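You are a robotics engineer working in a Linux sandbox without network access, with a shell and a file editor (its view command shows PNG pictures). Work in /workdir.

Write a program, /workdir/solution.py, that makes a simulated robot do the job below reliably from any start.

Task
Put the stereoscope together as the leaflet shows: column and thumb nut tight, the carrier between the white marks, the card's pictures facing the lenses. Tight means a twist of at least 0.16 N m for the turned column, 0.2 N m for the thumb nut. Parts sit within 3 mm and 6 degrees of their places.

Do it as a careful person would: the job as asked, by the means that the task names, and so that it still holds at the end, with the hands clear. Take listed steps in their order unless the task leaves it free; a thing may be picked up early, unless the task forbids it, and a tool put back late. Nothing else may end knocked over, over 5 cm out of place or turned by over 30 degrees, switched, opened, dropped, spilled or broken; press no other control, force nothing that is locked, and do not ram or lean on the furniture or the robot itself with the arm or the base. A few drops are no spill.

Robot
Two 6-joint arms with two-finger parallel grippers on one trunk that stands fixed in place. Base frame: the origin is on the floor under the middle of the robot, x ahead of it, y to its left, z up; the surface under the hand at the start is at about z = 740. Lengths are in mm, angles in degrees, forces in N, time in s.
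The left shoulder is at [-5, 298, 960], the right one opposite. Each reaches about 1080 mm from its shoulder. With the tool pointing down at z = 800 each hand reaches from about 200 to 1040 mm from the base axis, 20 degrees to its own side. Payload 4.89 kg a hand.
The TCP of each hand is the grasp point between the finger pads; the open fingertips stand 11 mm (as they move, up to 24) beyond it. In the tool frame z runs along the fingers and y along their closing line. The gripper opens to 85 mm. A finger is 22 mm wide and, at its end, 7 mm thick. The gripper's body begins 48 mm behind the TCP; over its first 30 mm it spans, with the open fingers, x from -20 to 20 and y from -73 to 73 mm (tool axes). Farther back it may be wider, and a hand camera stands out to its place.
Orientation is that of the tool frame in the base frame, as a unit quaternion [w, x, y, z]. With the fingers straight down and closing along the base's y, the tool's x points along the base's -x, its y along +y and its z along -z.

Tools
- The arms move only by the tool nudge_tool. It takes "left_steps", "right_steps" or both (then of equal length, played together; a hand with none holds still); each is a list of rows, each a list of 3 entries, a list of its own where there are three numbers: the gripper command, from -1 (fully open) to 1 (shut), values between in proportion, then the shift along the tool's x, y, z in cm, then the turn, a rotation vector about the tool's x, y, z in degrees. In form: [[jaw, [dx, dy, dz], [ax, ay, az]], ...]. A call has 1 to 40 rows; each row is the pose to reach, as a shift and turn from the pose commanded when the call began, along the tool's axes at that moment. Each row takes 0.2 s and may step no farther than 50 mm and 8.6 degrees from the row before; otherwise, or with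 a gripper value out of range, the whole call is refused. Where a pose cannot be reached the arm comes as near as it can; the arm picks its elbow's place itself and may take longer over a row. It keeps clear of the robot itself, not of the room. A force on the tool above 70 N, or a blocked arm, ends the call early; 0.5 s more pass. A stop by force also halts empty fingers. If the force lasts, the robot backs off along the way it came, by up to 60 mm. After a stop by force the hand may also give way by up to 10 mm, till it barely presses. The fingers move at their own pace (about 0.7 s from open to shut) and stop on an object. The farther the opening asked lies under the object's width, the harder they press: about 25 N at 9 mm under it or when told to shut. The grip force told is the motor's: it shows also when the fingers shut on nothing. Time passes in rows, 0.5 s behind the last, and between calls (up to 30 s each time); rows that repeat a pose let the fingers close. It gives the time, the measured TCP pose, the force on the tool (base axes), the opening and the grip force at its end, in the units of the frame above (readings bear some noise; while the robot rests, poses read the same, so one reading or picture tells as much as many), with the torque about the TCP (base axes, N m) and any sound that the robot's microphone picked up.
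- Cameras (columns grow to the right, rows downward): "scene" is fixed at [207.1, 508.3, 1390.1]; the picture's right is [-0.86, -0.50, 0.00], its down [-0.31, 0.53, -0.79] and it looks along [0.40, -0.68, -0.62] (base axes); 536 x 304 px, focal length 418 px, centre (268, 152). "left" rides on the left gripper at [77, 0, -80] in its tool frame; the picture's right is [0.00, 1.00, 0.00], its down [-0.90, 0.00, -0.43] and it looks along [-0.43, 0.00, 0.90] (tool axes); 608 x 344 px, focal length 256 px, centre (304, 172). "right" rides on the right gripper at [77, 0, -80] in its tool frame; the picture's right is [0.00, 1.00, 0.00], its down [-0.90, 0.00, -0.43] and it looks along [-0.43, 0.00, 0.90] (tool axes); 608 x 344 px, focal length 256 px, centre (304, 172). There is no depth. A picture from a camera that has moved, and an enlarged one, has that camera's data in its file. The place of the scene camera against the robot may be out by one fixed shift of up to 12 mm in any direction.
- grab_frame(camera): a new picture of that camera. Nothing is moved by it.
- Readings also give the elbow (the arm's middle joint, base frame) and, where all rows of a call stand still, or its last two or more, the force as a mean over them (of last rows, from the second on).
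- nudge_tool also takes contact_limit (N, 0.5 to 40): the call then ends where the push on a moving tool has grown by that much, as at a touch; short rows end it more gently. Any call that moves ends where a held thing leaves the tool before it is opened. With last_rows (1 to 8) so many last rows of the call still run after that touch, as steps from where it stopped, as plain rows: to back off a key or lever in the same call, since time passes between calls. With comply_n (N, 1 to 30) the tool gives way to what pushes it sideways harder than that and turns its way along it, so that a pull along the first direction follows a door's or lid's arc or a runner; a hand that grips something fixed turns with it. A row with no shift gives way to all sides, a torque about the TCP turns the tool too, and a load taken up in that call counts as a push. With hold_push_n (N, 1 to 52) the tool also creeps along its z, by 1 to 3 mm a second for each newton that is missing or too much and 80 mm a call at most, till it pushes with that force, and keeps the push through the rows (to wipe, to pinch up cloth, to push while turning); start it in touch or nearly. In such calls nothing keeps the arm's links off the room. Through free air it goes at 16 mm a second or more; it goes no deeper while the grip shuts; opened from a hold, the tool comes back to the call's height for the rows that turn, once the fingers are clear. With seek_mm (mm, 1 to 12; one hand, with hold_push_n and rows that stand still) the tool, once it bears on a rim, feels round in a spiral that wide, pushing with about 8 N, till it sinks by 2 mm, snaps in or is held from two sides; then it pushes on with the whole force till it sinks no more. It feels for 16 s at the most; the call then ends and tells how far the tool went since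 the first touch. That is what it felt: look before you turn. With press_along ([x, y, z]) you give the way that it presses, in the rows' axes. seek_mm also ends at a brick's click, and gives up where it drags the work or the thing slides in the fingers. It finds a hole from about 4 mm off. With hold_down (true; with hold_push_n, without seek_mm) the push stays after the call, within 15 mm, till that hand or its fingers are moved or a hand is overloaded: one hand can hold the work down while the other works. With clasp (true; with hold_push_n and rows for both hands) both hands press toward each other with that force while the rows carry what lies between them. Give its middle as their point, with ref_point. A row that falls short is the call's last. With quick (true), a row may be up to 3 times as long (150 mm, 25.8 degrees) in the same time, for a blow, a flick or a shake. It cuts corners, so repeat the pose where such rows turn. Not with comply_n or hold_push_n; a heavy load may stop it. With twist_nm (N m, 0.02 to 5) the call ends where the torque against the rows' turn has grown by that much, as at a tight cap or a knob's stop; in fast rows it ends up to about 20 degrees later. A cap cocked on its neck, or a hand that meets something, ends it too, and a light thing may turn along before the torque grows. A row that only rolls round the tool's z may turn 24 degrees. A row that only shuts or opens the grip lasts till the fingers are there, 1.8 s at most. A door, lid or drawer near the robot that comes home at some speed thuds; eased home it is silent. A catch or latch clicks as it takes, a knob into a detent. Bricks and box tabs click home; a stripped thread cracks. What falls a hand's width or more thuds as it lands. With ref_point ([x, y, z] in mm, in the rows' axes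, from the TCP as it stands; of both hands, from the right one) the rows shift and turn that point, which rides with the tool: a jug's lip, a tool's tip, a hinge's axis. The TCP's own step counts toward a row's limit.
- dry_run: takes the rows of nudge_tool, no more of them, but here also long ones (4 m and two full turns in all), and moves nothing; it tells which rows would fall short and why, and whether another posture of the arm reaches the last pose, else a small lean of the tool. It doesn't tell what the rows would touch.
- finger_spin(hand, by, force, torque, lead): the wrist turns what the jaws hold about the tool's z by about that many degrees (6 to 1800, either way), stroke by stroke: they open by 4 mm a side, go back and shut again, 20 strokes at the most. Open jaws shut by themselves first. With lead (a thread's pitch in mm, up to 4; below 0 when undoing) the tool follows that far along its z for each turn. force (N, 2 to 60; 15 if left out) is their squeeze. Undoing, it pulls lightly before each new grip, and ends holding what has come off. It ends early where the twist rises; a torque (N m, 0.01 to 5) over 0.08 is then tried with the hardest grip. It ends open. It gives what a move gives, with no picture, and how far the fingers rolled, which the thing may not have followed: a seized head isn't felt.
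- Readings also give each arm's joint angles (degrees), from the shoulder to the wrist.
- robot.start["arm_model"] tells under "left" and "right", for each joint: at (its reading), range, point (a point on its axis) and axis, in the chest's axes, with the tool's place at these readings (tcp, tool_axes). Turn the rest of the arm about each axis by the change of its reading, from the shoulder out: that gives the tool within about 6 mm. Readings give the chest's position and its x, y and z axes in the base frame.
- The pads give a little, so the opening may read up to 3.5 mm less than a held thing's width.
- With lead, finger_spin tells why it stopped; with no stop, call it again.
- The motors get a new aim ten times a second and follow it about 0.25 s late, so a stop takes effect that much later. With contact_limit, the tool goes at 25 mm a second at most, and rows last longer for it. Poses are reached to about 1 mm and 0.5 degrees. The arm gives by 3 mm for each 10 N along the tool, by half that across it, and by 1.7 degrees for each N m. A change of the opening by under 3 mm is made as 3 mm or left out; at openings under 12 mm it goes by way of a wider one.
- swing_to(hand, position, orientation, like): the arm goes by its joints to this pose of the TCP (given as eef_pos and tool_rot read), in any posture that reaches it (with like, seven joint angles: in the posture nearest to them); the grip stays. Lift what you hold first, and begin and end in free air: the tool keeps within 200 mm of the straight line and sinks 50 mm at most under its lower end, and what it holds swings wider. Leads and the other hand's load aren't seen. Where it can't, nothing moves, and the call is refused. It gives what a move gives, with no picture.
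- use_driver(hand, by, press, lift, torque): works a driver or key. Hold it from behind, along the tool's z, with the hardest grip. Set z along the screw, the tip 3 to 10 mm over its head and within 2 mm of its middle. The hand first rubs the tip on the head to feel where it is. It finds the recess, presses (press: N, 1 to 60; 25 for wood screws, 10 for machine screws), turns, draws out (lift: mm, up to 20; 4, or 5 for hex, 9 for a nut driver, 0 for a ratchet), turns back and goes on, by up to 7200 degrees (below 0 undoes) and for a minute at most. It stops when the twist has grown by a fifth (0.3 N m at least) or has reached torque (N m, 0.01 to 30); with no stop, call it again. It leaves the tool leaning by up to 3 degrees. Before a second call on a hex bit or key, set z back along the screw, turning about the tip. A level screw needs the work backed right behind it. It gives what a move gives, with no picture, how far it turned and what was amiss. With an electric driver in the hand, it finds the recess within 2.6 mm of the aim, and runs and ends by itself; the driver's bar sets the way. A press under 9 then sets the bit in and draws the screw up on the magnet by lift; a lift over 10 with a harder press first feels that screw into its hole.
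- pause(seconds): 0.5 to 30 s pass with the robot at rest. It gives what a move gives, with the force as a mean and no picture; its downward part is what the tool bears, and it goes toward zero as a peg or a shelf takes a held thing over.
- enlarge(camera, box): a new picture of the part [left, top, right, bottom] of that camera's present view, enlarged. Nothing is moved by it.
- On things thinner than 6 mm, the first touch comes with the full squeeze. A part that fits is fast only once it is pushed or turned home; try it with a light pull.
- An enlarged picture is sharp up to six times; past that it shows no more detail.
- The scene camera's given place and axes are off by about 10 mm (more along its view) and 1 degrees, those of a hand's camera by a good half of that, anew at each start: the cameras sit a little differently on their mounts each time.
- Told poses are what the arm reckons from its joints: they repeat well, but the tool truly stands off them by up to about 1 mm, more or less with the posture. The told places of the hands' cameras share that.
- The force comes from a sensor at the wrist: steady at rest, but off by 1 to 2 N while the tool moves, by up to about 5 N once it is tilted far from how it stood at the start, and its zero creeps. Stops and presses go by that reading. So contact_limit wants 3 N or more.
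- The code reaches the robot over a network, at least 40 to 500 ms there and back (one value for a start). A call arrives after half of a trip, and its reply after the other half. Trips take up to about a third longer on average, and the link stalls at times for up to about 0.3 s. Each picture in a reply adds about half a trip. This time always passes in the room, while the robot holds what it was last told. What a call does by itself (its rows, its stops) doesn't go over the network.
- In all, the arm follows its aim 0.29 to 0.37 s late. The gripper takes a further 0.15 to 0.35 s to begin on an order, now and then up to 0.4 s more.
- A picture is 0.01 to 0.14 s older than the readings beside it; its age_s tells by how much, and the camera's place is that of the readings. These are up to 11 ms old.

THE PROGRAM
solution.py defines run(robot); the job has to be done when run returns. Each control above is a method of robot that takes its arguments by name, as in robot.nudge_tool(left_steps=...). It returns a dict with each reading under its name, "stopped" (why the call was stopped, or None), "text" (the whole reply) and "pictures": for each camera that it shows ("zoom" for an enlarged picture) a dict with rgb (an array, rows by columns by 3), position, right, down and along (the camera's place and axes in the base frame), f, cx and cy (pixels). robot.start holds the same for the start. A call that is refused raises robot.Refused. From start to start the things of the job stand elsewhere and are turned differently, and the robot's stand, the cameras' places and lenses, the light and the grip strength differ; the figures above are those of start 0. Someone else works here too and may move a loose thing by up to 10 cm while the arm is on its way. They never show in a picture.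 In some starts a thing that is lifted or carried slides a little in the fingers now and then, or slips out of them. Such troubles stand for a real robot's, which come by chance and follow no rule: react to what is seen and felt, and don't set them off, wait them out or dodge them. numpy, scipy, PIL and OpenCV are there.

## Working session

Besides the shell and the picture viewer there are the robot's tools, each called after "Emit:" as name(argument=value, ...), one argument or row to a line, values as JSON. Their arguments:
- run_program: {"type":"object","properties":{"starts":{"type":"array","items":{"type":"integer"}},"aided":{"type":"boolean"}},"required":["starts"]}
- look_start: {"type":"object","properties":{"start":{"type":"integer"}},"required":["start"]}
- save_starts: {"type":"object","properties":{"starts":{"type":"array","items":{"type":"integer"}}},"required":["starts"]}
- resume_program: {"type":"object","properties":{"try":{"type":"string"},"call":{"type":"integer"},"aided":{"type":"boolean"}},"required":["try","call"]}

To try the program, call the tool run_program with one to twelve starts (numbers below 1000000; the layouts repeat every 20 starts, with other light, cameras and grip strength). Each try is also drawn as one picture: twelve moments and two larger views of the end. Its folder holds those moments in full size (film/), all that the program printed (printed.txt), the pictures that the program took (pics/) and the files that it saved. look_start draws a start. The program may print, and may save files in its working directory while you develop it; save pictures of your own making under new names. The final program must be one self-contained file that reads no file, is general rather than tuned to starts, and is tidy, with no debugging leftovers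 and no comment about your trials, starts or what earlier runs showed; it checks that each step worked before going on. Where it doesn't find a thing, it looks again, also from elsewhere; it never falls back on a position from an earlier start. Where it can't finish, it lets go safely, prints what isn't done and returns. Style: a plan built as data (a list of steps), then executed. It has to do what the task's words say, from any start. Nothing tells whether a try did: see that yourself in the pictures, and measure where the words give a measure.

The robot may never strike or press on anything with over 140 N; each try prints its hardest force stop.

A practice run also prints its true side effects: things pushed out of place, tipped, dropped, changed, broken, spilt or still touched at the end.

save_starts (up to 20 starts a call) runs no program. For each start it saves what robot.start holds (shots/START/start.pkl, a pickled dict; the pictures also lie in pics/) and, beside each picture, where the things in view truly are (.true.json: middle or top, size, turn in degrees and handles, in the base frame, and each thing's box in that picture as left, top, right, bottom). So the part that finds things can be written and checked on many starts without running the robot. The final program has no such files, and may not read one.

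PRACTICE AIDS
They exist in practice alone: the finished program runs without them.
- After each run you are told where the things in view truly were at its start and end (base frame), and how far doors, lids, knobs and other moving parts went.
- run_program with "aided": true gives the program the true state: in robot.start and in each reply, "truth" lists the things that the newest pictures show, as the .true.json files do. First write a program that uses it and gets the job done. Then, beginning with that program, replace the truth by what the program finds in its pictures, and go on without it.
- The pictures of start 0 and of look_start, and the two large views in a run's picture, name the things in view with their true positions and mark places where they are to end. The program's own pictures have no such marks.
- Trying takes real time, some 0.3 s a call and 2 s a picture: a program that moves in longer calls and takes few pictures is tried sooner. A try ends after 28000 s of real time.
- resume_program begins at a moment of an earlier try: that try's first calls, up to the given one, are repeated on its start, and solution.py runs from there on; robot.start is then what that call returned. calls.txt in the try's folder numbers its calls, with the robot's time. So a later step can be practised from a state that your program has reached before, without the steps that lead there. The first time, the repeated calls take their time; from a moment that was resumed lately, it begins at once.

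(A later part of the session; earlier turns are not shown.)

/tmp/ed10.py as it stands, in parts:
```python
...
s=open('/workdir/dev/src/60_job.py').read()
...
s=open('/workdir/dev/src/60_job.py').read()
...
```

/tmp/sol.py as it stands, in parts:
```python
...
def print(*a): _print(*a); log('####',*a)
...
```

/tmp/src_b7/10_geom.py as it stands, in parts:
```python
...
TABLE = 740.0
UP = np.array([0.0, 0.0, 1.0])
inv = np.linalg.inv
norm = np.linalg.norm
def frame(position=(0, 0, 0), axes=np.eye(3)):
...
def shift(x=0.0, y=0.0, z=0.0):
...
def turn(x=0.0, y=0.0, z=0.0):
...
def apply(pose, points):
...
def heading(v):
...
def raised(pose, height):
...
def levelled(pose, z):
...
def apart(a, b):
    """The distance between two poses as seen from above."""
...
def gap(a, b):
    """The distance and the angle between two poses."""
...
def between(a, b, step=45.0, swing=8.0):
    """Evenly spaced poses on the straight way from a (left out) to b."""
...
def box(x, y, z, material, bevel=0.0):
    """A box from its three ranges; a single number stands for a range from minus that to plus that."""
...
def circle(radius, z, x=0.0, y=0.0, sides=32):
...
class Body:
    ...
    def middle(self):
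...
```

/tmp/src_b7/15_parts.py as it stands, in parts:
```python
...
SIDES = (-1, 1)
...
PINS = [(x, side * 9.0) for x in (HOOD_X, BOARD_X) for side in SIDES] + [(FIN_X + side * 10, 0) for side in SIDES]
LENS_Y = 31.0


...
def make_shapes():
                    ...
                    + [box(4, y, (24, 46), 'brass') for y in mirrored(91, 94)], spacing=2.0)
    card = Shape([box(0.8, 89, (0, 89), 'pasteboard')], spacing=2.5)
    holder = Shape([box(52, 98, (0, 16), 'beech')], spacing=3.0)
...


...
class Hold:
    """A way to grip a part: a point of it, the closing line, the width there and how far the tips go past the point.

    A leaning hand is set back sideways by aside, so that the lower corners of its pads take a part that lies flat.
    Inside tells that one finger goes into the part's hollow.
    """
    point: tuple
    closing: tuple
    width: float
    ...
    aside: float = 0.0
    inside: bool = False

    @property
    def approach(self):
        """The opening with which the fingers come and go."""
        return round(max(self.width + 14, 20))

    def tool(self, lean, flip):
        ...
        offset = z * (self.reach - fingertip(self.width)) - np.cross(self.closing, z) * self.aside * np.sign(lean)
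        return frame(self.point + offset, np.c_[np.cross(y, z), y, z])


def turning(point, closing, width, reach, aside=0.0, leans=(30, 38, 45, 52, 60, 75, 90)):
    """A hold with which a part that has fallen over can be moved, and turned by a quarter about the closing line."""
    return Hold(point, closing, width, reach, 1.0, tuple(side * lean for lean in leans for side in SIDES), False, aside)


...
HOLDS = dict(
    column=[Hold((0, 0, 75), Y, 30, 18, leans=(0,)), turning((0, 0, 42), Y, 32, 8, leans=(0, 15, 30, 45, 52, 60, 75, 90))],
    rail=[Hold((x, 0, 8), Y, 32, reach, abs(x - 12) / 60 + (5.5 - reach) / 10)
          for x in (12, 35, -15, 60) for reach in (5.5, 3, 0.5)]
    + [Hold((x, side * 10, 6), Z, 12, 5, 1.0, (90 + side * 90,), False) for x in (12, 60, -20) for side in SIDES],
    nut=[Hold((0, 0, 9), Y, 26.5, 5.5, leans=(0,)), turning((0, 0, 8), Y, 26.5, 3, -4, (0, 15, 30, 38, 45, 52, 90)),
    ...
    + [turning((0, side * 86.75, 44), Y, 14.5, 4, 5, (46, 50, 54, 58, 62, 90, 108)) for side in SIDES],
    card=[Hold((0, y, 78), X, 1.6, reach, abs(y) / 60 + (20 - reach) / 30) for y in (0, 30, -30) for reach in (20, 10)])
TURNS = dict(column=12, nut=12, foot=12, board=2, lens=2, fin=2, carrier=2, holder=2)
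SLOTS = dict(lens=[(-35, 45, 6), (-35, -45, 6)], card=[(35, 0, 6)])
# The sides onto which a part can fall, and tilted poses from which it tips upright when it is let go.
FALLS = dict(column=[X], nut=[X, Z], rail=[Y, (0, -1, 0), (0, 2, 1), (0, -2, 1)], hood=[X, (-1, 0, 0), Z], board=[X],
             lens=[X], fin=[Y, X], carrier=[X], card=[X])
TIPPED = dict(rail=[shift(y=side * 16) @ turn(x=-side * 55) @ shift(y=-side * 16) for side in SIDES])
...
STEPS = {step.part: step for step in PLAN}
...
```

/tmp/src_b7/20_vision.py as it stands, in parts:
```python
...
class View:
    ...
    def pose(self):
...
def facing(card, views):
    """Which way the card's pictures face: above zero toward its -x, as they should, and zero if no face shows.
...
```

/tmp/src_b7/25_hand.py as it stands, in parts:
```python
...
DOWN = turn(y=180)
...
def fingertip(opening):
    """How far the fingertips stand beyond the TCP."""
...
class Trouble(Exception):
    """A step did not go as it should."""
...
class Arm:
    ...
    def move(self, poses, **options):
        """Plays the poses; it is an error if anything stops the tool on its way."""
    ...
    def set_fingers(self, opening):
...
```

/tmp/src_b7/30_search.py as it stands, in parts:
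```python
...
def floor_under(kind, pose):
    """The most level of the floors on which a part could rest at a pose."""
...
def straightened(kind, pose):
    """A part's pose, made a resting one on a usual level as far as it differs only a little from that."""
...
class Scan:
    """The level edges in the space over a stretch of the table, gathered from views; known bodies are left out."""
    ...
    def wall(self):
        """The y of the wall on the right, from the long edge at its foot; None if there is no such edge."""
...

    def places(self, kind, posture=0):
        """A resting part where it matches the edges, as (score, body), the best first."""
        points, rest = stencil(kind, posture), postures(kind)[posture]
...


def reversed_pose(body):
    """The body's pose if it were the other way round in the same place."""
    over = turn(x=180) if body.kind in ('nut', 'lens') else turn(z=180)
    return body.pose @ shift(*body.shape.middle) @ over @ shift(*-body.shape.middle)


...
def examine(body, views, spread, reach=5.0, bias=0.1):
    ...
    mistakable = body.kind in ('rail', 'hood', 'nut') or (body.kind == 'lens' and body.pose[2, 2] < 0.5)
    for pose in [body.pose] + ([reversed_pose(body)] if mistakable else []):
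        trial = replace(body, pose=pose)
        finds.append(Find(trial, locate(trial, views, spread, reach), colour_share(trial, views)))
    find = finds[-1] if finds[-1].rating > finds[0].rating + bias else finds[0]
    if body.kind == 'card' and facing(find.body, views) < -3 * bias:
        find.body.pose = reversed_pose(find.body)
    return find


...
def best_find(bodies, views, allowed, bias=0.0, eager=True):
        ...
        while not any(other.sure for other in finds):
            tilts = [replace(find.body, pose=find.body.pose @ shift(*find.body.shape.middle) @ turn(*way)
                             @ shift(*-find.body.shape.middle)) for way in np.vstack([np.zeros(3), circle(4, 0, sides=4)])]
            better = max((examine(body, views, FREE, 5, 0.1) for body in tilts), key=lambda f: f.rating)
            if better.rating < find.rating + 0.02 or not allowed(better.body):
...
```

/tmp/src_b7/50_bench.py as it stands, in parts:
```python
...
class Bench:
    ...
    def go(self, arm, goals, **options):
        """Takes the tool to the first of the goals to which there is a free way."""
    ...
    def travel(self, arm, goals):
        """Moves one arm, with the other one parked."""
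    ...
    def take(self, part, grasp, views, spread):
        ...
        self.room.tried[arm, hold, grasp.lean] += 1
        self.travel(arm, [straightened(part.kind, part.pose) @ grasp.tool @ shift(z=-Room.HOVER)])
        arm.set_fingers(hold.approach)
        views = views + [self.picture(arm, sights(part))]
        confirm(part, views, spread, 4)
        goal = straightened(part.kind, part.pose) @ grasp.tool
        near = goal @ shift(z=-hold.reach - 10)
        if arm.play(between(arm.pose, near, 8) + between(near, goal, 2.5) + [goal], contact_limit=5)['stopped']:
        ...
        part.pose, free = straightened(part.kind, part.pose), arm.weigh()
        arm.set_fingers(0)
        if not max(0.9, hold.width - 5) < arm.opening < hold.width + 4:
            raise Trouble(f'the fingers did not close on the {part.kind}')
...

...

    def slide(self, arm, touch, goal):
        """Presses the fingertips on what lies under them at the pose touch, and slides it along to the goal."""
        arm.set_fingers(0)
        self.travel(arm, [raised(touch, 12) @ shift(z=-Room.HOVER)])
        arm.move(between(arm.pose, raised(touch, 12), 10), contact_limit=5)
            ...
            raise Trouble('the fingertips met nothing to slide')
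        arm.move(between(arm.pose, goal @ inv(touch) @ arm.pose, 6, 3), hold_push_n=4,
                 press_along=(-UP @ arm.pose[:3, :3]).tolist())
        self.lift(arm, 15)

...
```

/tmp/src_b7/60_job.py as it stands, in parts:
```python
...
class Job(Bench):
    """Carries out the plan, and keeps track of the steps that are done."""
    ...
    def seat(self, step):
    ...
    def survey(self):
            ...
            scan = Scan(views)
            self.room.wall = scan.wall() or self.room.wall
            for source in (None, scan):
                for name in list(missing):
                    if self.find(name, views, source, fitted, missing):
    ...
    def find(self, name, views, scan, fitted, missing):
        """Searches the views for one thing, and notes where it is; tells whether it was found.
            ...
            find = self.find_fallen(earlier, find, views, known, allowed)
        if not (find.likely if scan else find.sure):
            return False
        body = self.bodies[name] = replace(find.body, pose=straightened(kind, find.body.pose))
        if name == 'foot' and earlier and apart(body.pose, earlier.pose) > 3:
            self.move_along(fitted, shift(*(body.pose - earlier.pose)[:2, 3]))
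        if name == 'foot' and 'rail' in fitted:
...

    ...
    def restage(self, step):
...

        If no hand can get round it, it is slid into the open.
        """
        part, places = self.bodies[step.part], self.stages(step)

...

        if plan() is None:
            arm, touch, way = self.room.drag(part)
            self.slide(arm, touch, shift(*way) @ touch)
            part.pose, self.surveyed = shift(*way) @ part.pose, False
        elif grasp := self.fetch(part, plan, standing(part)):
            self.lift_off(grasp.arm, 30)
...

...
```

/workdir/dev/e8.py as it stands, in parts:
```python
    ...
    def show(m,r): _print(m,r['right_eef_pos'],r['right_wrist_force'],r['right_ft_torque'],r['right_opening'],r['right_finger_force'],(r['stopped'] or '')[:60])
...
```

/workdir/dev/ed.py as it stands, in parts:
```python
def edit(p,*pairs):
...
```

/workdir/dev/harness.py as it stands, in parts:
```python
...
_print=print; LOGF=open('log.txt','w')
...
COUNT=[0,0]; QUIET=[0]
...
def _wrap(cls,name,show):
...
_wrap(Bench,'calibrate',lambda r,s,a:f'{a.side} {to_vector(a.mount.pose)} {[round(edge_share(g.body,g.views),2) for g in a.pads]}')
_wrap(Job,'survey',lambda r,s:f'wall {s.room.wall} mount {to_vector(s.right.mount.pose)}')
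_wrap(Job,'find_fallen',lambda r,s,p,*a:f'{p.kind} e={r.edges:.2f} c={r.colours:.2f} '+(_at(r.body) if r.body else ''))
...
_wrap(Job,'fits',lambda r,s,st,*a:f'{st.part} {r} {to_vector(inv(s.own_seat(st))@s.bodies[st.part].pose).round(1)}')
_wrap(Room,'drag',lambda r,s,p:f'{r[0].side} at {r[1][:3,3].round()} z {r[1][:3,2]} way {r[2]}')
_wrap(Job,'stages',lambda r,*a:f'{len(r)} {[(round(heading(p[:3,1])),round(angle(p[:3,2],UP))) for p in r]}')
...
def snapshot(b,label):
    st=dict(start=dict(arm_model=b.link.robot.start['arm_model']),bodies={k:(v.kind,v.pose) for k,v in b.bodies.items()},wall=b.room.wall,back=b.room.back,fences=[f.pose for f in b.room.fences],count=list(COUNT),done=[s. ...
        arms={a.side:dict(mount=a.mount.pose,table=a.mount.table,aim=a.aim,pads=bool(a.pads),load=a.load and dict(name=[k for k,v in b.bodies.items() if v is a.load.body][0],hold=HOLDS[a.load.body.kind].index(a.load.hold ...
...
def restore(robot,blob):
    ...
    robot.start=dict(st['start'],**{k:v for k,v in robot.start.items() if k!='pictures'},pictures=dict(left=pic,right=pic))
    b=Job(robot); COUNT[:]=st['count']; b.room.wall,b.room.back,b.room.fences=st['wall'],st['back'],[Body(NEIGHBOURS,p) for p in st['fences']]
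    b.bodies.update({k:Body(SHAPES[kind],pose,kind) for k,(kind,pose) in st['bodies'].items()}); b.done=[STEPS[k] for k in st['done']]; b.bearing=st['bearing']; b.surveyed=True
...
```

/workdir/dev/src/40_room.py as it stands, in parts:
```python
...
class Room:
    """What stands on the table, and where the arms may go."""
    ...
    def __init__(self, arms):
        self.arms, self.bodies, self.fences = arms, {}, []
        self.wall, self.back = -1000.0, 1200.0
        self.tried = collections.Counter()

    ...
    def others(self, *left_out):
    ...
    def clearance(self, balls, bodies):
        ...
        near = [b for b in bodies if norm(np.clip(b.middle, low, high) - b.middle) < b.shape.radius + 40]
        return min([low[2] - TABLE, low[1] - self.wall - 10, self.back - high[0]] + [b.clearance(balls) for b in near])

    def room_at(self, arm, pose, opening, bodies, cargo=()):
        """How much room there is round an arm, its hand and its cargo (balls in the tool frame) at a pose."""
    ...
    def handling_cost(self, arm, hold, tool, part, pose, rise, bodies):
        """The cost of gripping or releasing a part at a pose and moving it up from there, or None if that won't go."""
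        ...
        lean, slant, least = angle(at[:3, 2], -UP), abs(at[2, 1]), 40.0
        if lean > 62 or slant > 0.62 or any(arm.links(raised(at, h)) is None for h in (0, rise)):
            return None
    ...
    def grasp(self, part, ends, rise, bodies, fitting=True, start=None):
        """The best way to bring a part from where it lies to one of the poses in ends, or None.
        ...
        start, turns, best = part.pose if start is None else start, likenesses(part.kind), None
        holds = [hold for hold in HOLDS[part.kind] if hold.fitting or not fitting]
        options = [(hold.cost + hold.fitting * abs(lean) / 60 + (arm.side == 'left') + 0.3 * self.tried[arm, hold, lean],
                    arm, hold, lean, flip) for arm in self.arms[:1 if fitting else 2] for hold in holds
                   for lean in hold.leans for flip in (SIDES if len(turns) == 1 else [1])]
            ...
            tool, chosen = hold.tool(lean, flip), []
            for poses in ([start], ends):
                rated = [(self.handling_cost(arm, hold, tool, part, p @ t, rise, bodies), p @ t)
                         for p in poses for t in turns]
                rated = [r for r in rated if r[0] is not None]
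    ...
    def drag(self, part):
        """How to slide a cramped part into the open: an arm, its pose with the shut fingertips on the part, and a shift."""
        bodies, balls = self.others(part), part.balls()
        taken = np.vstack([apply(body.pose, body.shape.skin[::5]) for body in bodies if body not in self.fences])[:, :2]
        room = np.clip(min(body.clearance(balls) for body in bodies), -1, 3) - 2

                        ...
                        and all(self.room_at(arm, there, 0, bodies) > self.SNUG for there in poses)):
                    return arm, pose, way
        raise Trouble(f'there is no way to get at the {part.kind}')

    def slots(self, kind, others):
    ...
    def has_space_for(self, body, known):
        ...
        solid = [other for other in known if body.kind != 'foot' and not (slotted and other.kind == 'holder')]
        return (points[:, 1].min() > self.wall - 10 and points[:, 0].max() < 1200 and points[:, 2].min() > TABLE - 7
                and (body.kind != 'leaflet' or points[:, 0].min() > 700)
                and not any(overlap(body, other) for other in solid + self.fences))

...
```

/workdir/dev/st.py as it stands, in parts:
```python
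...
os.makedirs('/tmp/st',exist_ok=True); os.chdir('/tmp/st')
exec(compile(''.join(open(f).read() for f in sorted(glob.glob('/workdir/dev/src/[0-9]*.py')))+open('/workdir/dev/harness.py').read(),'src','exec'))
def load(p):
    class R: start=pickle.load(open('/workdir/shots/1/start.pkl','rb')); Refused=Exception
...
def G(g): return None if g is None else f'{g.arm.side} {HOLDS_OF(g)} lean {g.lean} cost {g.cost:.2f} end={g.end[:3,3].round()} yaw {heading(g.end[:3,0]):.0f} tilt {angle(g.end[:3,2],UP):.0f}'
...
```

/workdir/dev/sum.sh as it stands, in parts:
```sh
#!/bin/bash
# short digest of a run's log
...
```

View /workdir/runs/041_start146/film.png

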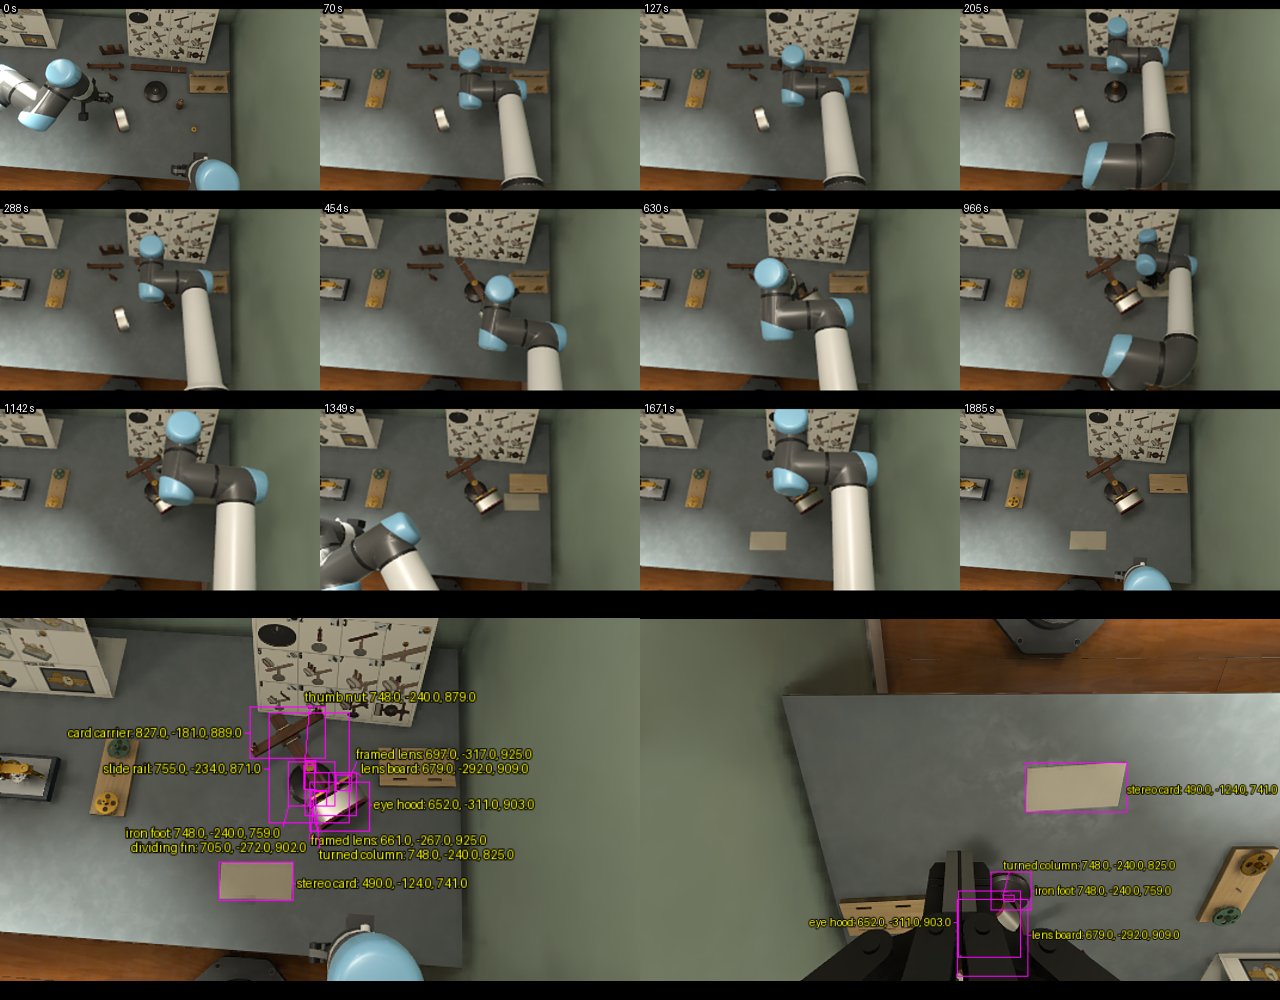

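```bash
cd /workdir; W=220 dev/sum.sh runs/041_start146 | sed -n '/===== card/,$p' | head -42; awk '/call 576/,/call 601/' runs/041_start146/log.txt | cut -c1-230 | head -50
```

```text
===== card t 857.4 call 383
 take: right (0, 30, 78) reach 20 lean 12 cost 1.35 opening 2.0 share 0.68 TRUE-in-tool=[-21.1 -0.4 42.1] est=[-22.6 0 42.9] T4/0 est3/0 
 grip#86 card share=0.68/0.68 change=[ 0 0. 0 0 0 0.] seen-grip=[ 0.1 0.3 0.1 0.1 0 0.1] TRUE-in-tool=[-25.3 -30.4 223.3] est=[-22.6 0 42.9] T-169/90 est13/0
#### card: the right arm was stopped (stopped in row 6 (right hand): the held thing left the tool; the commanded pose is now the measured one)
 find_fallen: card e=0.68 c=0.68 at=[ 763.9 -489.3 758.5] yaw=21.2 tilt=90.3 ERR=[ 0.3 -0.2 1.3] T-169/90 cpu=10.3
===== card t 940.0 call 427
 stages: 0 [] 
 drag: right at [ 811. -484. 784.] z [-0.43 -0.25 -0.87] way [-33.33 49.89 0 ] 
 find_fallen: card e=0.82 c=0.75 at=[ 733.7 -443.8 758.4] yaw=163.3 tilt=89.6 ERR=[1. 0.1 1.7] T129/90 
===== card t 996.6 call 452
 stages: 0 [] 
 drag: right at [ 780. -439. 785.] z [-0.43 -0.25 -0.87] way [-83.15 -55.56 0 ] 
 find_fallen: card e=0.79 c=0.64 at=[ 789.8 -458.3 768.3] yaw=-176.4 tilt=106.5 ERR=[0.2 0 1.7] T-176/107 cpu=17.3
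===== card t 1093.7 call 485
 stages: 0 [] 
 drag: right at [ 749. -460. 781.] z [-0.43 -0.25 -0.87] way [-49.89 -33.33 0 ] 
 find_fallen: card e=0.81 c=0.66 at=[ 787.6 -459.7 767. ] yaw=-176.6 tilt=105.6 ERR=[ 0.8 -0.3 1. ] T-177/107 cpu=9.6
===== card t 1185.2 call 518
 stages: 0 [] 
 drag: right at [ 746. -461. 781.] z [-0.43 -0.25 -0.87] way [-58.85 -11.71 0 ] 
 find_fallen: card e=0.80 c=0.69 at=[ 699.2 -465.6 743.4] yaw=-176.4 tilt=75.4 ERR=[0.2 0.1 1.6] T-176/106 cpu=16.8
===== card t 1268.6 call 551
 stages: 0 [] 
 drag: right at [ 744. -462. 781.] z [-0.43 -0.25 -0.87] way [-49.89 -33.33 0 ] 
 find_fallen: card e=0.84 c=0.74 at=[ 758.7 -478.7 742.8] yaw=168.1 tilt=90.1 ERR=[ 2.3 -0.4 1.7] T3/90 
===== card t 1332.5 call 576
 stages: 0 [] 
 drag: right at [ 729. -460. 768.] z [ 0 0. -1.] way [-147.12 29.26 0 ] 
 find_fallen: card e=0.84 c=0.64 at=[ 612.9 -449.5 742.9] yaw=64.8 tilt=89.8 ERR=[ 1.5 -0.1 2.1] T-14/90 
===== card t 1398.5 call 601
 stages: 0 [] 
 drag: right at [ 568. -452. 768.] z [ 0 0. -1.] way [-83.34 124.72 0 ] 
 find_fallen: card e=0.79 c=0.58 at=[ 530.8 -326.1 743.6] yaw=-88.8 tilt=90.0 ERR=[1.4 0.1 2.6] T-177/90 
===== card t 1456.3 call 626
 stages: 0 [] 
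 drag: right at [ 486. -329. 768.] z [ 0 0. -1.] way [-11.71 58.85 0 ] 
 find_fallen: card e=0.80 c=0.56 at=[ 519.1 -268.2 743.8] yaw=174.5 tilt=90.2 ERR=[0.7 0.1 2.6] T-178/90 
===== card t 1513.8 call 651
 stages: 0 [] 
 drag: right at [ 474. -271. 769.] z [ 0 0. -1.] way [11.71 58.85 0 ] 
 find_fallen: card e=0.81 c=0.52 at=[ 480.1 -153. 743.5] yaw=38.3 tilt=90.4 ERR=[ 1.5 -0.1 2.2] T-37/90 
===== card t 1570.7 call 676
===== card t 1332.5 call 576
  stages: 0 [] 
  drag: right at [ 729. -460.  768.] z [ 0.  0. -1.] way [-147.12   29.26    0.  ] 
    call577 t=1349.4 r  {} pos=[450.3, 60.5, 1100.4] F=[0.7, 0.0, -0.5] T=0.01 o=0.0  
    call578 t=1355.1 r  {'quick': True} pos=[728.2, -459.5, 848.4] F=[0.3, -0.2, -0.2] T=0.02 o=0.0  
    call579 t=1358.7 r  {'contact_limit': 5} pos=[729.0, -459.7, 779.2] F=[0.2, -0.4, -0.4] T=0.03 o=0.0  
    call580 t=1361.8 r  {'contact_limit': 3} pos=[729.1, -459.7, 766.1] F=[0.6, -0.2, 1.1] T=0.04 o=0.0 stopped in row 12 (right hand): the force on the tool changed by as much as was asked; the 
    call581 t=1367.9 r  {'hold_push_n': 4} pos=[582.4, -430.3, 765.8] F=[2.7, -0.5, 4.7] T=0.02 o=0.0  
    call582 t=1369.5 r  {} pos=[581.7, -430.2, 780.9] F=[0.5, -0.1, -0.8] T=-0.01 o=0.0  
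    call583 t=1370.5 r  {} pos=[581.7, -430.3, 780.9] F=[0.3, -0.1, -0.9] T=-0.01 o=0.0  
    call584 t=1372.6 r  {} pos=[581.6, -430.1, 850.8] F=[0.5, -0.4, -0.9] T=0.01 o=0.0  
    call585 t=1373.7 r  {} pos=[581.5, -430.1, 850.6] F=[0.4, -0.2, -0.7] T=0.02 o=0.0  
    call586 t=1377.2 r  {'quick': True} pos=[448.7, -148.9, 1098.7] F=[0.4, -0.4, -0.5] T=0.01 o=0.0  
    call588 t=1379.8 r  {'quick': True} pos=[449.5, -349.7, 1099.8] F=[0.3, 0.1, -0.9] T=0.01 o=0.0  
    call590 t=1382.7 r  {'quick': True} pos=[699.3, -318.8, 1099.4] F=[0.2, -0.4, -0.5] T=0.03 o=0.0  
    call592 t=1385.0 r  {'quick': True} pos=[789.4, -280.0, 1099.2] F=[0.2, -0.4, -0.3] T=0.02 o=0.0  
    call594 t=1387.8 r  {'quick': True} pos=[719.8, -249.8, 1099.8] F=[0.4, -0.3, -0.3] T=0.0 o=0.0  
    call596 t=1391.7 r  {'quick': True} pos=[720.1, -20.1, 1100.4] F=[0.3, -0.3, -0.9] T=0.01 o=0.0  
    call598 t=1395.7 r  {'quick': True} pos=[619.6, 150.5, 1099.9] F=[0.7, -0.6, -0.7] T=0.02 o=0.0  
    call600 t=1398.5 r  {'quick': True} pos=[449.9, 59.9, 1100.1] F=[0.3, 0.0, -0.8] T=0.01 o=0.0  
  examine foot n=8 e=0.75 c=0.73 d=[ 0.   0.   0.7 -0.   0.2  0.4] at=[ 750.2 -240.   740.7] yaw=-16.1 tilt=0.2 ERR=[ 2.3 -0.1  0.7] T-157/0
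  follow_rail: at=[ 748.8 -240.5  860. ] yaw=36.8 tilt=0.0 ERR=[ 1.8 -0.5  0. ] T37/0 cpu=3.9
  examine holder n=8 e=0.76 c=0.73 d=[-0.1  0.1  1.4 -0.1 -0.1  0.1] at=[ 813.2 -512.8  741.4] yaw=3.8 tilt=0.1
  examine leaflet n=8 e=0.58 c=0.76 d=[ 0.1  0.1  0.5  0.1  0.  -0. ] at=[ 940.1 -284.5  740.5] yaw=-2.2 tilt=0.1
  examine card n=8 e=0.84 c=0.64 facing=4.51 d=[ 0.1 -0.2 -1.3 -0.1  0.3  0.3] at=[ 612.9 -449.5  742.9] yaw=64.8 tilt=89.8 ERR=[ 1.5 -0.1  2.1] T-14/90
  examine card n=8 e=0.84 c=0.64 facing=4.49 d=[  -1.8   -3.1    1.2   -0.    -0.8 -179.6] at=[ 613.  -449.7  742.6] yaw=95.4 tilt=90.0 ERR=[ 1.6 -0.3  1.6] T-14/90
  find_fallen: card e=0.84 c=0.64 at=[ 612.9 -449.5  742.9] yaw=64.8 tilt=89.8 ERR=[ 1.5 -0.1  2.1] T-14/90 
  survey: wall -629.0 mount [ 0.21 -6.54 -0.94  0.02  0.05  0.19] cpu=8.3
===== card t 1398.5 call 601
```

```bash
cd /workdir; awk '/call 427/,/call 576/' runs/041_start146/log.txt | grep -v "quick\|examine" | cut -c1-170 | head -70; cat > /tmp/a.py <<'E'
exec(open('/workdir/dev/st.py').read())
j=load('/workdir/runs/041_start146/state_427_card.pkl'); R=j.room; part=j.bodies['card']
print(R.wall, {k:(b.middle.round()) for k,b in j.bodies.items()})
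bodies, balls = R.others(part), part.balls()
taken = np.vstack([apply(body.pose, body.shape.skin[::5]) for body in bodies if body not in R.fences])[:, :2]
room = np.clip(min(body.clearance(balls) for body in bodies), -1, 3) - 2
def openness(way):
    points = balls[:, :2] + way[:2]
    return (min(70, cdist(points, taken).min(), (points[:, 1].min() - R.wall) / 2, points[:, 0].min() - 360) - 0.1 * norm(way) - 0.08 * norm(points.mean(0) - (570, -150)))
ways = sorted(np.vstack([circle(distance, 0, sides=16) for distance in (60, 100, 150)]), key=openness)[:-25:-1]
for way in ways: print(way.round(), round(openness(way)), all(body.clearance(balls + np.r_[way * share, 0]) > room for share in np.linspace(0.1, 1, 10) for body in bodies))
E
python3 /tmp/a.py
```

```text
===== card t 940.0 call 427
  stages: 0 [] 
  drag: right at [ 811. -484.  784.] z [-0.43 -0.25 -0.87] way [-33.33  49.89   0.  ] 
    call428 t=951.9 r  {} pos=[822.8, -428.4, 879.5] F=[0.5, -0.2, -0.9] T=0.02 o=0.0  
    call430 t=958.4 r  {'contact_limit': 5} pos=[810.4, -484.2, 796.1] F=[1.4, 0.8, -1.1] T=0.05 o=0.0  
    call431 t=961.3 r  {'contact_limit': 3} pos=[811.0, -484.1, 784.2] F=[1.8, 0.4, 0.3] T=-0.01 o=0.0 stopped in row 11 (right hand): the force on the tool changed by as
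    call432 t=964.2 r  {'hold_push_n': 4} pos=[778.2, -435.3, 783.8] F=[2.7, -1.2, 4.0] T=0.01 o=0.0  
    call433 t=965.6 r  {} pos=[777.8, -434.0, 798.4] F=[1.8, 0.7, -1.4] T=0.01 o=0.0  
    call434 t=966.7 r  {} pos=[777.8, -434.0, 798.2] F=[1.6, 0.8, -1.3] T=0.01 o=0.0  
    call435 t=968.8 r  {} pos=[808.2, -415.4, 858.5] F=[1.6, 0.4, -1.3] T=-0.01 o=0.0  
    call436 t=969.9 r  {} pos=[808.3, -415.4, 858.4] F=[1.5, 0.5, -1.1] T=0.0 o=0.0  
  follow_rail: at=[ 748.3 -240.8  860. ] yaw=36.8 tilt=0.0 ERR=[ 1.3 -0.8  0. ] T37/0 cpu=5.1
  find_fallen: card e=0.82 c=0.75 at=[ 733.7 -443.8  758.4] yaw=163.3 tilt=89.6 ERR=[1.  0.1 1.7] T129/90 
  survey: wall -629.0 mount [ 0.21 -6.54 -0.94  0.02  0.05  0.19] cpu=14.9
===== card t 996.6 call 452
  stages: 0 [] 
  drag: right at [ 780. -439.  785.] z [-0.43 -0.25 -0.87] way [-83.15 -55.56   0.  ] 
    call453 t=1013.9 r  {} pos=[450.4, 59.8, 1100.2] F=[0.6, -0.2, -0.4] T=0.03 o=0.0  
    call455 t=1023.1 r  {'contact_limit': 5} pos=[780.2, -438.4, 796.7] F=[2.0, 0.5, -0.5] T=-0.03 o=0.0  
    call456 t=1026.1 r  {'contact_limit': 3} pos=[780.3, -438.3, 784.1] F=[1.7, 0.4, 0.1] T=0.0 o=0.0 stopped in row 11 (right hand): the force on the tool changed by as 
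    call457 t=1030.4 r  {'hold_push_n': 4} pos=[697.3, -494.7, 766.3] F=[1.9, 0.9, -0.6] T=0.01 o=0.0  
    call458 t=1031.9 r  {} pos=[698.1, -493.8, 782.9] F=[1.7, 0.8, -1.3] T=0.01 o=0.0  
    call459 t=1033.0 r  {} pos=[698.0, -493.8, 782.8] F=[1.6, 0.7, -0.9] T=0.01 o=0.0  
    call460 t=1035.0 r  {} pos=[728.3, -476.5, 843.8] F=[1.7, 0.4, -1.1] T=0.0 o=0.0  
    call461 t=1036.1 r  {} pos=[728.2, -476.6, 843.7] F=[1.8, 0.4, -0.8] T=-0.01 o=0.0  
  follow_rail: at=[ 748.2 -240.9  860. ] yaw=36.8 tilt=0.0 ERR=[ 1.2 -0.9  0. ] T37/0 cpu=6.4
  find_fallen: card e=0.79 c=0.64 at=[ 789.8 -458.3  768.3] yaw=-176.4 tilt=106.5 ERR=[0.2 0.  1.7] T-176/107 cpu=17.3
  survey: wall -629.0 mount [ 0.21 -6.54 -0.94  0.02  0.05  0.19] cpu=34.3
===== card t 1093.7 call 485
  stages: 0 [] 
  drag: right at [ 749. -460.  781.] z [-0.43 -0.25 -0.87] way [-49.89 -33.33   0.  ] 
    call486 t=1113.1 r  {} pos=[601.9, -441.5, 924.7] F=[0.3, -1.2, 0.1] T=0.06 o=0.0  
    call488 t=1120.0 r  {'contact_limit': 5} pos=[748.8, -459.9, 793.8] F=[2.0, 0.7, -0.6] T=0.0 o=0.0  
    call489 t=1123.0 r  {'contact_limit': 3} pos=[748.8, -459.7, 781.8] F=[1.6, 0.5, 1.1] T=-0.02 o=0.0 stopped in row 12 (right hand): the force on the tool changed by a
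    call490 t=1125.9 r  {'hold_push_n': 4} pos=[699.1, -493.1, 766.7] F=[2.1, 0.5, -0.6] T=-0.02 o=0.0  
    call491 t=1127.4 r  {} pos=[699.2, -493.2, 783.5] F=[1.8, 0.6, -0.7] T=-0.03 o=0.0  
    call492 t=1128.5 r  {} pos=[699.1, -493.2, 783.4] F=[1.9, 0.4, -0.8] T=-0.05 o=0.0  
    call493 t=1130.5 r  {} pos=[729.4, -475.7, 844.9] F=[1.3, 0.5, -0.9] T=-0.01 o=0.0  
    call494 t=1131.6 r  {} pos=[729.4, -475.8, 844.9] F=[1.5, 0.5, -0.9] T=-0.01 o=0.0  
  follow_rail: at=[ 748.2 -240.9  860. ] yaw=36.8 tilt=0.0 ERR=[ 1.2 -0.9  0. ] T37/0 cpu=4.5
  find_fallen: card e=0.81 c=0.66 at=[ 787.6 -459.7  767. ] yaw=-176.6 tilt=105.6 ERR=[ 0.8 -0.3  1. ] T-177/107 cpu=9.6
  survey: wall -629.0 mount [ 0.21 -6.54 -0.94  0.02  0.05  0.19] cpu=22.9
===== card t 1185.2 call 518
  stages: 0 [] 
  drag: right at [ 746. -461.  781.] z [-0.43 -0.25 -0.87] way [-58.85 -11.71   0.  ] 
    call519 t=1196.0 r  {} pos=[604.8, -440.6, 924.3] F=[0.5, -1.5, 0.1] T=0.08 o=0.0  
    call521 t=1202.9 r  {'contact_limit': 5} pos=[746.1, -460.7, 792.8] F=[1.9, 0.8, -0.2] T=0.01 o=0.0  
    call522 t=1205.7 r  {'contact_limit': 3} pos=[746.5, -460.6, 781.1] F=[1.2, 0.5, 0.7] T=0.03 o=0.0 stopped in row 11 (right hand): the force on the tool changed by as
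    call523 t=1208.6 r  {'hold_push_n': 4} pos=[687.7, -472.3, 766.1] F=[2.6, 1.3, 0.2] T=0.0 o=0.0  
    call524 t=1210.1 r  {} pos=[688.1, -472.4, 782.5] F=[1.9, 0.9, -1.0] T=0.0 o=0.0  
    call525 t=1211.3 r  {} pos=[688.1, -472.4, 782.4] F=[1.8, 1.0, -1.0] T=0.02 o=0.0  
    call526 t=1213.4 r  {} pos=[718.8, -454.8, 843.8] F=[2.1, 0.8, -1.1] T=0.02 o=0.0  
    call527 t=1214.4 r  {} pos=[718.7, -454.9, 843.7] F=[2.1, 0.7, -1.0] T=0.01 o=0.0  
  follow_rail: at=[ 748.5 -240.5  860. ] yaw=36.7 tilt=0.0 ERR=[ 1.5 -0.5  0. ] T37/0 cpu=3.4
  find_fallen: card e=0.80 c=0.69 at=[ 699.2 -465.6  743.4] yaw=-176.4 tilt=75.4 ERR=[0.2 0.1 1.6] T-176/106 cpu=16.8
  survey: wall -629.0 mount [ 0.21 -6.54 -0.94  0.02  0.05  0.19] cpu=30.4
===== card t 1268.6 call 551
  stages: 0 [] 
  drag: right at [ 744. -462.  781.] z [-0.43 -0.25 -0.87] way [-49.89 -33.33   0.  ] 
    call552 t=1287.3 r  {} pos=[709.7, -432.6, 951.7] F=[0.3, -0.4, -0.3] T=0.0 o=0.0  
    call554 t=1294.6 r  {'contact_limit': 5} pos=[744.2, -462.1, 792.7] F=[2.1, 0.7, -0.4] T=-0.01 o=0.0  
    call555 t=1297.6 r  {'contact_limit': 3} pos=[744.3, -462.1, 780.6] F=[1.2, 0.7, 0.9] T=0.04 o=0.0 stopped in row 12 (right hand): the force on the tool changed by as
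    call556 t=1300.5 r  {'hold_push_n': 4} pos=[694.2, -495.1, 772.4] F=[2.0, 0.7, -0.9] T=0.01 o=0.0  
    call557 t=1302.0 r  {} pos=[694.5, -494.9, 788.5] F=[2.0, 0.4, -1.1] T=-0.01 o=0.0  
    call558 t=1303.1 r  {} pos=[694.5, -494.9, 788.4] F=[2.0, 0.7, -1.2] T=0.0 o=0.0  
    call559 t=1305.1 r  {} pos=[726.0, -477.2, 849.1] F=[1.9, 0.6, -1.2] T=-0.01 o=0.0  
    call560 t=1306.3 r  {} pos=[725.8, -477.2, 849.1] F=[1.8, 0.4, -0.9] T=-0.02 o=0.0  
  follow_rail: at=[ 748.6 -240.7  860. ] yaw=36.7 tilt=0.0 ERR=[ 1.6 -0.7  0. ] T37/0 cpu=8.0
  find_fallen: card e=0.84 c=0.74 at=[ 758.7 -478.7  742.8] yaw=168.1 tilt=90.1 ERR=[ 2.3 -0.4  1.7] T3/90 
  survey: wall -629.0 mount [ 0.21 -6.54 -0.94  0.02  0.05  0.19] cpu=15.5
-629.0 {'foot': array([ 750., -240.,  759.]), 'holder': array([ 813., -513.,  748.]), 'leaflet': array([1036., -288.,  873.]), 'rail': array([ 756., -235.,  871.]), 'hood': array([ 654., -310.,  903.]), 'nut': array([ 748., -240.,  879.]), 'column': array([ 749., -240.,  825.]), 'carrier': array([ 828., -181.,  889.]), 'board': array([ 680., -291.,  909.]), 'fin': array([ 708., -271.,  902.]), 'card': array([ 808., -485.,  758.]), 'lens 1': array([ 662., -267.,  925.]), 'lens 2': array([ 698., -316.,  925.])}
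[-33.  50.   0.] -34 True
[-50.  33.   0.] -34 True
[-12.  59.   0.] -34 True
[-147.  -29.    0.] -34 True
[-56.  83.   0.] -35 True
[-59.  12.   0.] -35 True
[-20.  98.   0.] -35 True
[-98. -20.   0.] -36 True
[12. 59.  0.] -36 True
[-83.  56.   0.] -36 True
[-83. 125.   0.] -36 True
[-98.  20.   0.] -36 True
[-59. -12.   0.] -37 True
[-125.   83.    0.] -37 True
[33. 50.  0.] -37 True
[-29. 147.   0.] -37 True
[20. 98.  0.] -38 True
[-50. -33.   0.] -39 True
[50. 33.  0.] -39 True
[-147.   29.    0.] -39 True
[59. 12.  0.] -40 True
[-33. -50.   0.] -41 True
[56. 83.  0.] -41 True
[ 29. 147.   0.] -41 True
```

```bash
cd /workdir; python3 - <<'E'
exec(open('dev/ed.py').read())
edit('15_parts.py',
"""    Inside tells that one finger goes into the part's hollow.
    \"\"\"
""","""    Inside tells that one finger goes into the part's hollow. Prise is the angle by which one finger raises the
    overhanging top edge of a flat card, about its other edge, before the fingers close.
    \"\"\"
""",
"""    inside: bool = False

""","""    inside: bool = False
    prise: float = 0.0

""",
"""        return round(max(self.width + 14, 20))
""","""        return round(max(self.width + 14, 34 if self.prise else 20))
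""",
"""        return frame(self.point + offset, np.c_[np.cross(y, z), y, z])
""","""        return frame(self.point + offset, np.c_[np.cross(y, z), y, z])

    def way_in(self, tool):
        \"\"\"The poses of a tool in the unmoved part's frame, from where its fingers come round it to where they close.\"\"\"
        edge = [apply(turn(y=self.prise * share), (0, 0, CARD_HEIGHT)) for share in np.linspace(-0.1, 0.74, 13)]
        return [shift(*point - edge[-1]) @ turn(y=self.prise) @ tool for point in edge] if self.prise else [tool]
""",
"""for y in (0, 30, -30) for reach in (20, 10)])
""","""for y in (0, 30, -30) for reach in (20, 10)]
    + [Hold((0, y, 78), X, 1.6, 10, 1.0, (0,), prise=side * 40) for y in (0, 50, -50) for side in SIDES])
""",
"carrier=[X], card=[X])","carrier=[X], card=[X, (-1, 0, 0)])",
"LENS_Y = 31.0\n","LENS_Y, CARD_HEIGHT = 31.0, 89.0\n",
"box(0.8, 89, (0, 89), 'pasteboard')","box(0.8, 89, (0, CARD_HEIGHT), 'pasteboard')")
edit('30_search.py',
"""    def places(self, kind, posture=0):
""","""    def front(self):
        \"\"\"The x of the table's front edge; None if there is no such edge.\"\"\"
        clearness = -self.edges[0].real.mean(0)
        return self.low[0] + self.CELL * clearness.argmax() if clearness.max() > 0.35 else None

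    def places(self, kind, posture=0):
""",
'''def reversed_pose(body):
    """The body's pose if it were the other way round in the same place."""
    over = turn(x=180) if body.kind in ('nut', 'lens') else turn(z=180)
    return body.pose @ shift(*body.shape.middle) @ over @ shift(*-body.shape.middle)
''','''def turned(body, *way):
    """The body, turned about its own middle by a rotation vector."""
    return replace(body, pose=body.pose @ shift(*body.shape.middle) @ turn(*way) @ shift(*-body.shape.middle))


def is_flat_card(kind, pose):
    return kind == 'card' and abs(pose[2, 2]) < 0.6


def read_card(card, views, earlier):
    """A flat card, the way round that its pictures show. If they lie down, it has turned least since an earlier pose."""
    ways = [turned(card, *way) for way in np.vstack([np.zeros(3), 180 * np.eye(3)])]
    shown = max((way for way in ways if way.pose[2, 0] < 0), key=lambda way: facing(way, views))
    if facing(shown, views) > 0:
        return shown
    return max((way for way in ways if way.pose[2, 0] > 0), key=lambda way: way.pose[:3, 1] @ earlier[:3, 1])
''',
"""    for pose in [body.pose] + ([reversed_pose(body)] if mistakable else []):
        trial = replace(body, pose=pose)
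""","""    over = (180, 0, 0) if body.kind in ('nut', 'lens') else (0, 0, 180)
    for trial in [replace(body)] + ([turned(body, *over)] if mistakable else []):
""",
"""    if body.kind == 'card' and facing(find.body, views) < -3 * bias:
        find.body.pose = reversed_pose(find.body)
""","""    if body.kind == 'card' and not is_flat_card(body.kind, body.pose) and facing(find.body, views) < -3 * bias:
        find.body = turned(find.body, *over)
""",
"""            tilts = [replace(find.body, pose=find.body.pose @ shift(*find.body.shape.middle) @ turn(*way)
                             @ shift(*-find.body.shape.middle)) for way in np.vstack([np.zeros(3), circle(4, 0, sides=4)])]
""","""            tilts = [turned(find.body, *way) for way in np.vstack([np.zeros(3), circle(4, 0, sides=4)])]
""")
edit('40_room.py',
"self.wall, self.back = -1000.0, 1200.0","self.wall, self.front, self.back = -1000.0, 0.0, 1200.0",
"""        return min([low[2] - TABLE, low[1] - self.wall - 10, self.back - high[0]] + [b.clearance(balls) for b in near])
""","""        table = (np.maximum(balls[:, 2] - TABLE, self.front - balls[:, 0]) - balls[:, 3]).min()
        return min([table, low[1] - self.wall - 10, self.back - high[0]] + [body.clearance(balls) for body in near])
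""",
"if lean > 62 or slant > 0.62 or any(","if lean > 62 or (slant > 0.62 and not hold.prise) or any(",
"""        holds = [hold for hold in HOLDS[part.kind] if hold.fitting or not fitting]
""","""        holds = [hold for hold in HOLDS[part.kind]
                 if (hold.fitting or not fitting) and (not hold.prise or is_flat_card(part.kind, start))]
""",
"""            for poses in ([start], ends):
                rated = [(self.handling_cost(arm, hold, tool, part, p @ t, rise, bodies), p @ t)
""","""            for poses, there in (([start], hold.way_in(tool)[0]), (ends, tool)):
                rated = [(self.handling_cost(arm, hold, there, part, p @ t, rise, bodies), p @ t)
""",
'''        """How to slide a cramped part into the open: an arm, its pose with the shut fingertips on the part, and a shift."""
''','''        """How to slide a cramped part into the open: an arm, its opening, and its poses with the tips on the part."""
''',
"""        taken = np.vstack([apply(body.pose, body.shape.skin[::5]) for body in bodies if body not in self.fences])[:, :2]
""","""        taken = np.vstack([apply(body.pose, body.shape.skin[::5]) for body in bodies if body not in self.fences])
""",
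"""            points = balls[:, :2] + way[:2]
            return (min(70, cdist(points, taken).min(), (points[:, 1].min() - self.wall) / 2, points[:, 0].min() - 360)
                    - 0.1 * norm(way) - 0.08 * norm(points.mean(0) - (570, -150)))
""","""            points = balls[:, :3] + way
            free = cdist(points, taken, w=(1, 1, 0.05)).min()
            return (min(70, free, (points[:, 1].min() - self.wall) / 2, points[:, 0].min() - 360)
                    - 0.1 * norm(way) - 0.08 * norm(points[:, :2].mean(0) - (570, -150)))
""",
"""                    return arm, pose, way
        raise Trouble(f'there is no way to get at the {part.kind}')
""","""                    return arm, 0, [pose, shift(*way) @ pose]
        raise Trouble(f'there is no way to get at the {part.kind}')

    def sweep(self, card, ends, rise):
        \"\"\"Like drag, but it brings one end of a card that lies on the table over the front edge; None if that won't go.\"\"\"
        arm, bodies, start, opening = self.arms[0], self.others(card), floor_under(card.kind, card.pose), 70
        if not is_flat_card(card.kind, card.pose) or start[2, 3] > TABLE + 4:
            return None
        start, lying = levelled(start, TABLE), inv(start) @ card.pose
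        goals = [shift(self.front + 24, y, TABLE) @ turn(z=90 * side) for y in range(-450, 101, 50) for side in SIDES]
        goals = [goal for goal in goals if self.grasp(card, ends, rise, bodies, start=goal @ lying)]
        ways = [(start, frame((x, y, TABLE), like[:3, :3]), goal) for goal in goals for like in (start, goal)
                for x in range(round(self.front) + 100, 800, 70) for y in range(-520, 101, 70)]
        ways.sort(key=lambda way: apart(*way[:2]) + apart(*way[1:]) + 2 * gap(way[0], way[2])[1])
        for way, flip in itertools.product(ways, (0, 180)):
            tool = shift(y=28 * way[2][0, 1], z=fingertip(opening) + 1.6) @ turn(z=flip) @ DOWN
            poses = [start] + between(*way[:2], 20) + between(*way[1:], 20)
            if all(self.clearance(card.balls(raised(pose @ lying, 5)), bodies) > 4
                   and self.room_at(arm, raised(pose @ tool, 5), opening, bodies) > 5 for pose in poses):
                return arm, opening, [pose @ tool for pose in poses]
        return None
""",
"""        return (points[:, 1].min() > self.wall - 10 and points[:, 0].max() < 1200 and points[:, 2].min() > TABLE - 7
""","""        return (points[:, 1].min() > self.wall - 10 and points[:, 0].max() < 1200 and points[:, 2].min() > TABLE - 7
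                and body.middle[0] > self.front
""")
edit('50_bench.py',
"""        self.travel(arm, [straightened(part.kind, part.pose) @ grasp.tool @ shift(z=-Room.HOVER)])
""","""        entry, *prising = hold.way_in(grasp.tool)
        self.travel(arm, [straightened(part.kind, part.pose) @ entry @ shift(z=-Room.HOVER)])
""",
"""        goal = straightened(part.kind, part.pose) @ grasp.tool
""","""        goal = straightened(part.kind, part.pose) @ entry
""",
"""        arm.set_fingers(0)
        if not max(0.9""","""        if prising:
            arm.move([part.pose @ pose for pose in prising + prising[-1:]], contact_limit=5)
            part.pose = part.pose @ turn(y=hold.prise)
        arm.set_fingers(0)
        if not max(0.9""",
'''    def slide(self, arm, touch, goal):
        """Presses the fingertips on what lies under them at the pose touch, and slides it along to the goal."""
        arm.set_fingers(0)
''','''    def slide(self, arm, opening, way):
        """Presses the fingertips on what lies under them at the first pose of a way, and slides it along the others."""
        touch = way[0]
        arm.set_fingers(opening)
''',
"""        arm.move(between(arm.pose, goal @ inv(touch) @ arm.pose, 6, 3), hold_push_n=4,
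                 press_along=(-UP @ arm.pose[:3, :3]).tolist())
""","""        poses = [pose @ inv(touch) @ arm.pose for a, b in zip(way, way[1:]) for pose in between(a, b, 4, 2)]
        arm.move(poses, hold_push_n=4, press_along=(-UP @ arm.pose[:3, :3]).tolist())
""")
edit('60_job.py',
"""            self.room.wall = scan.wall() or self.room.wall
""","""            self.room.wall = scan.wall() or self.room.wall
            self.room.front = self.room.front or Scan(views, (180, -450), (420, 100)).front() or 0.0
""",
"""        if not (find.likely if scan else find.sure):
            return False
""","""        if not (find.likely if scan else find.sure):
            return False
        if is_flat_card(kind, find.body.pose):
            find.body = read_card(find.body, views, (earlier or find.body).pose)
""",
"""        If no hand can get round it, it is slid into the open.
""","""        If no hand can get round it, it is slid into the open, or a flat card to the table's edge.
""",
"""            arm, touch, way = self.room.drag(part)
            self.slide(arm, touch, shift(*way) @ touch)
            part.pose, self.surveyed = shift(*way) @ part.pose, False
""","""            arm, opening, way = self.room.sweep(part, [self.seat(step)], step.rise) or self.room.drag(part)
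            self.slide(arm, opening, way)
            part.pose, self.surveyed = way[-1] @ inv(way[0]) @ part.pose, False
""")
edit('/workdir/dev/harness.py',
"""_wrap(Room,'drag',lambda r,s,p:f'{r[0].side} at {r[1][:3,3].round()} z {r[1][:3,2]} way {r[2]}')""",
"""_wrap(Room,'drag',lambda r,s,p:f'{r[0].side} at {r[2][0][:3,3].round()} z {r[2][0][:3,2]} way {(r[2][1]-r[2][0])[:3,3]}')
_wrap(Room,'sweep',lambda r,s,*a:r and f'front {s.front} {[(*p[:2,3].round().tolist(),round(heading(p[:3,0]))) for p in r[2][::4]+r[2][-1:]]}')""",
"wall=b.room.wall,","wall=b.room.wall,front=b.room.front,",
"b=Job(robot); COUNT[:]=st['count'];","b=Job(robot); b.room.front=st.get('front',0.0); COUNT[:]=st['count'];",
"f'wall {s.room.wall} mount","f'wall {s.room.wall} front {s.room.front} mount")
E
grep -n "reversed_pose" -r dev/*.py dev/src | head
cat > /tmp/a.py <<'E'
exec(open('/workdir/dev/st.py').read())
log=_print
for n in (427,601,801):
    j=load(f'/workdir/runs/041_start146/state_{n}_card.pkl'); R=j.room; part=j.bodies['card']; R.front=326.
    part.pose=straightened('card',part.pose); st=STEPS['card']; j.bearing=heading(j.bodies['rail'].pose[:3,0])
    _print(part.pose.round(2)); t=time.time()
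    r=R.sweep(part,[j.seat(st)],st.rise) or R.drag(part); _print(time.time()-t)
    part.pose=r[2][-1]@inv(r[2][0])@part.pose
    _print(G(R.grasp(part,[j.seat(st)],st.rise,R.others(part))))
E
python3 /tmp/a.py
```

```text
dev/_all.py:1134:def reversed_pose(body):
dev/_all.py:1176:    for pose in [body.pose] + ([reversed_pose(body)] if mistakable else []):
dev/_all.py:1181:        find.body.pose = reversed_pose(find.body)
[[  -0.      0.09    1.    763.93]
 [  -0.     -1.      0.09 -489.26]
 [   1.      0.      0.    758.27]
 [   0.      0.      0.      1.  ]]
  sweep: None 
  drag: right at [ 811. -484.  784.] z [-0.43 -0.25 -0.87] way [-147.12   29.26    0.  ] 
0.3734920024871826
None
[[   0.     -0.06   -1.    612.91]
 [   0.      1.     -0.06 -449.49]
 [   1.      0.      0.    740.8 ]
 [   0.      0.      0.      1.  ]]
  sweep: front 326.0 [(567.0, -424.0, -177), (534.0, -379.0, 167), (493.0, -324.0, 145), (450.0, -273.0, 123), (403.0, -224.0, 101), (378.0, -200.0, 90)] cpu=2.5
2.467672109603882
right ((0, -50, 78), 10) lean 0 cost 4.79 end=[ 829. -181.  884.] yaw 37 tilt 0
[[ -0.     0.06   1.   495.92]
 [ -0.    -1.     0.06 -94.81]
 [  1.    -0.     0.   740.8 ]
 [  0.     0.     0.     1.  ]]
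  sweep: front 326.0 [(542.0, -120.0, -177), (466.0, -125.0, -177), (421.0, -126.0, -161), (406.0, -118.0, -129), (385.0, -104.0, -98), (378.0, -100.0, -90)] 
1.0677413940429688
right ((0, -50, 78), 10) lean 0 cost 4.75 end=[ 828. -181.  884.] yaw 37 tilt 0
```

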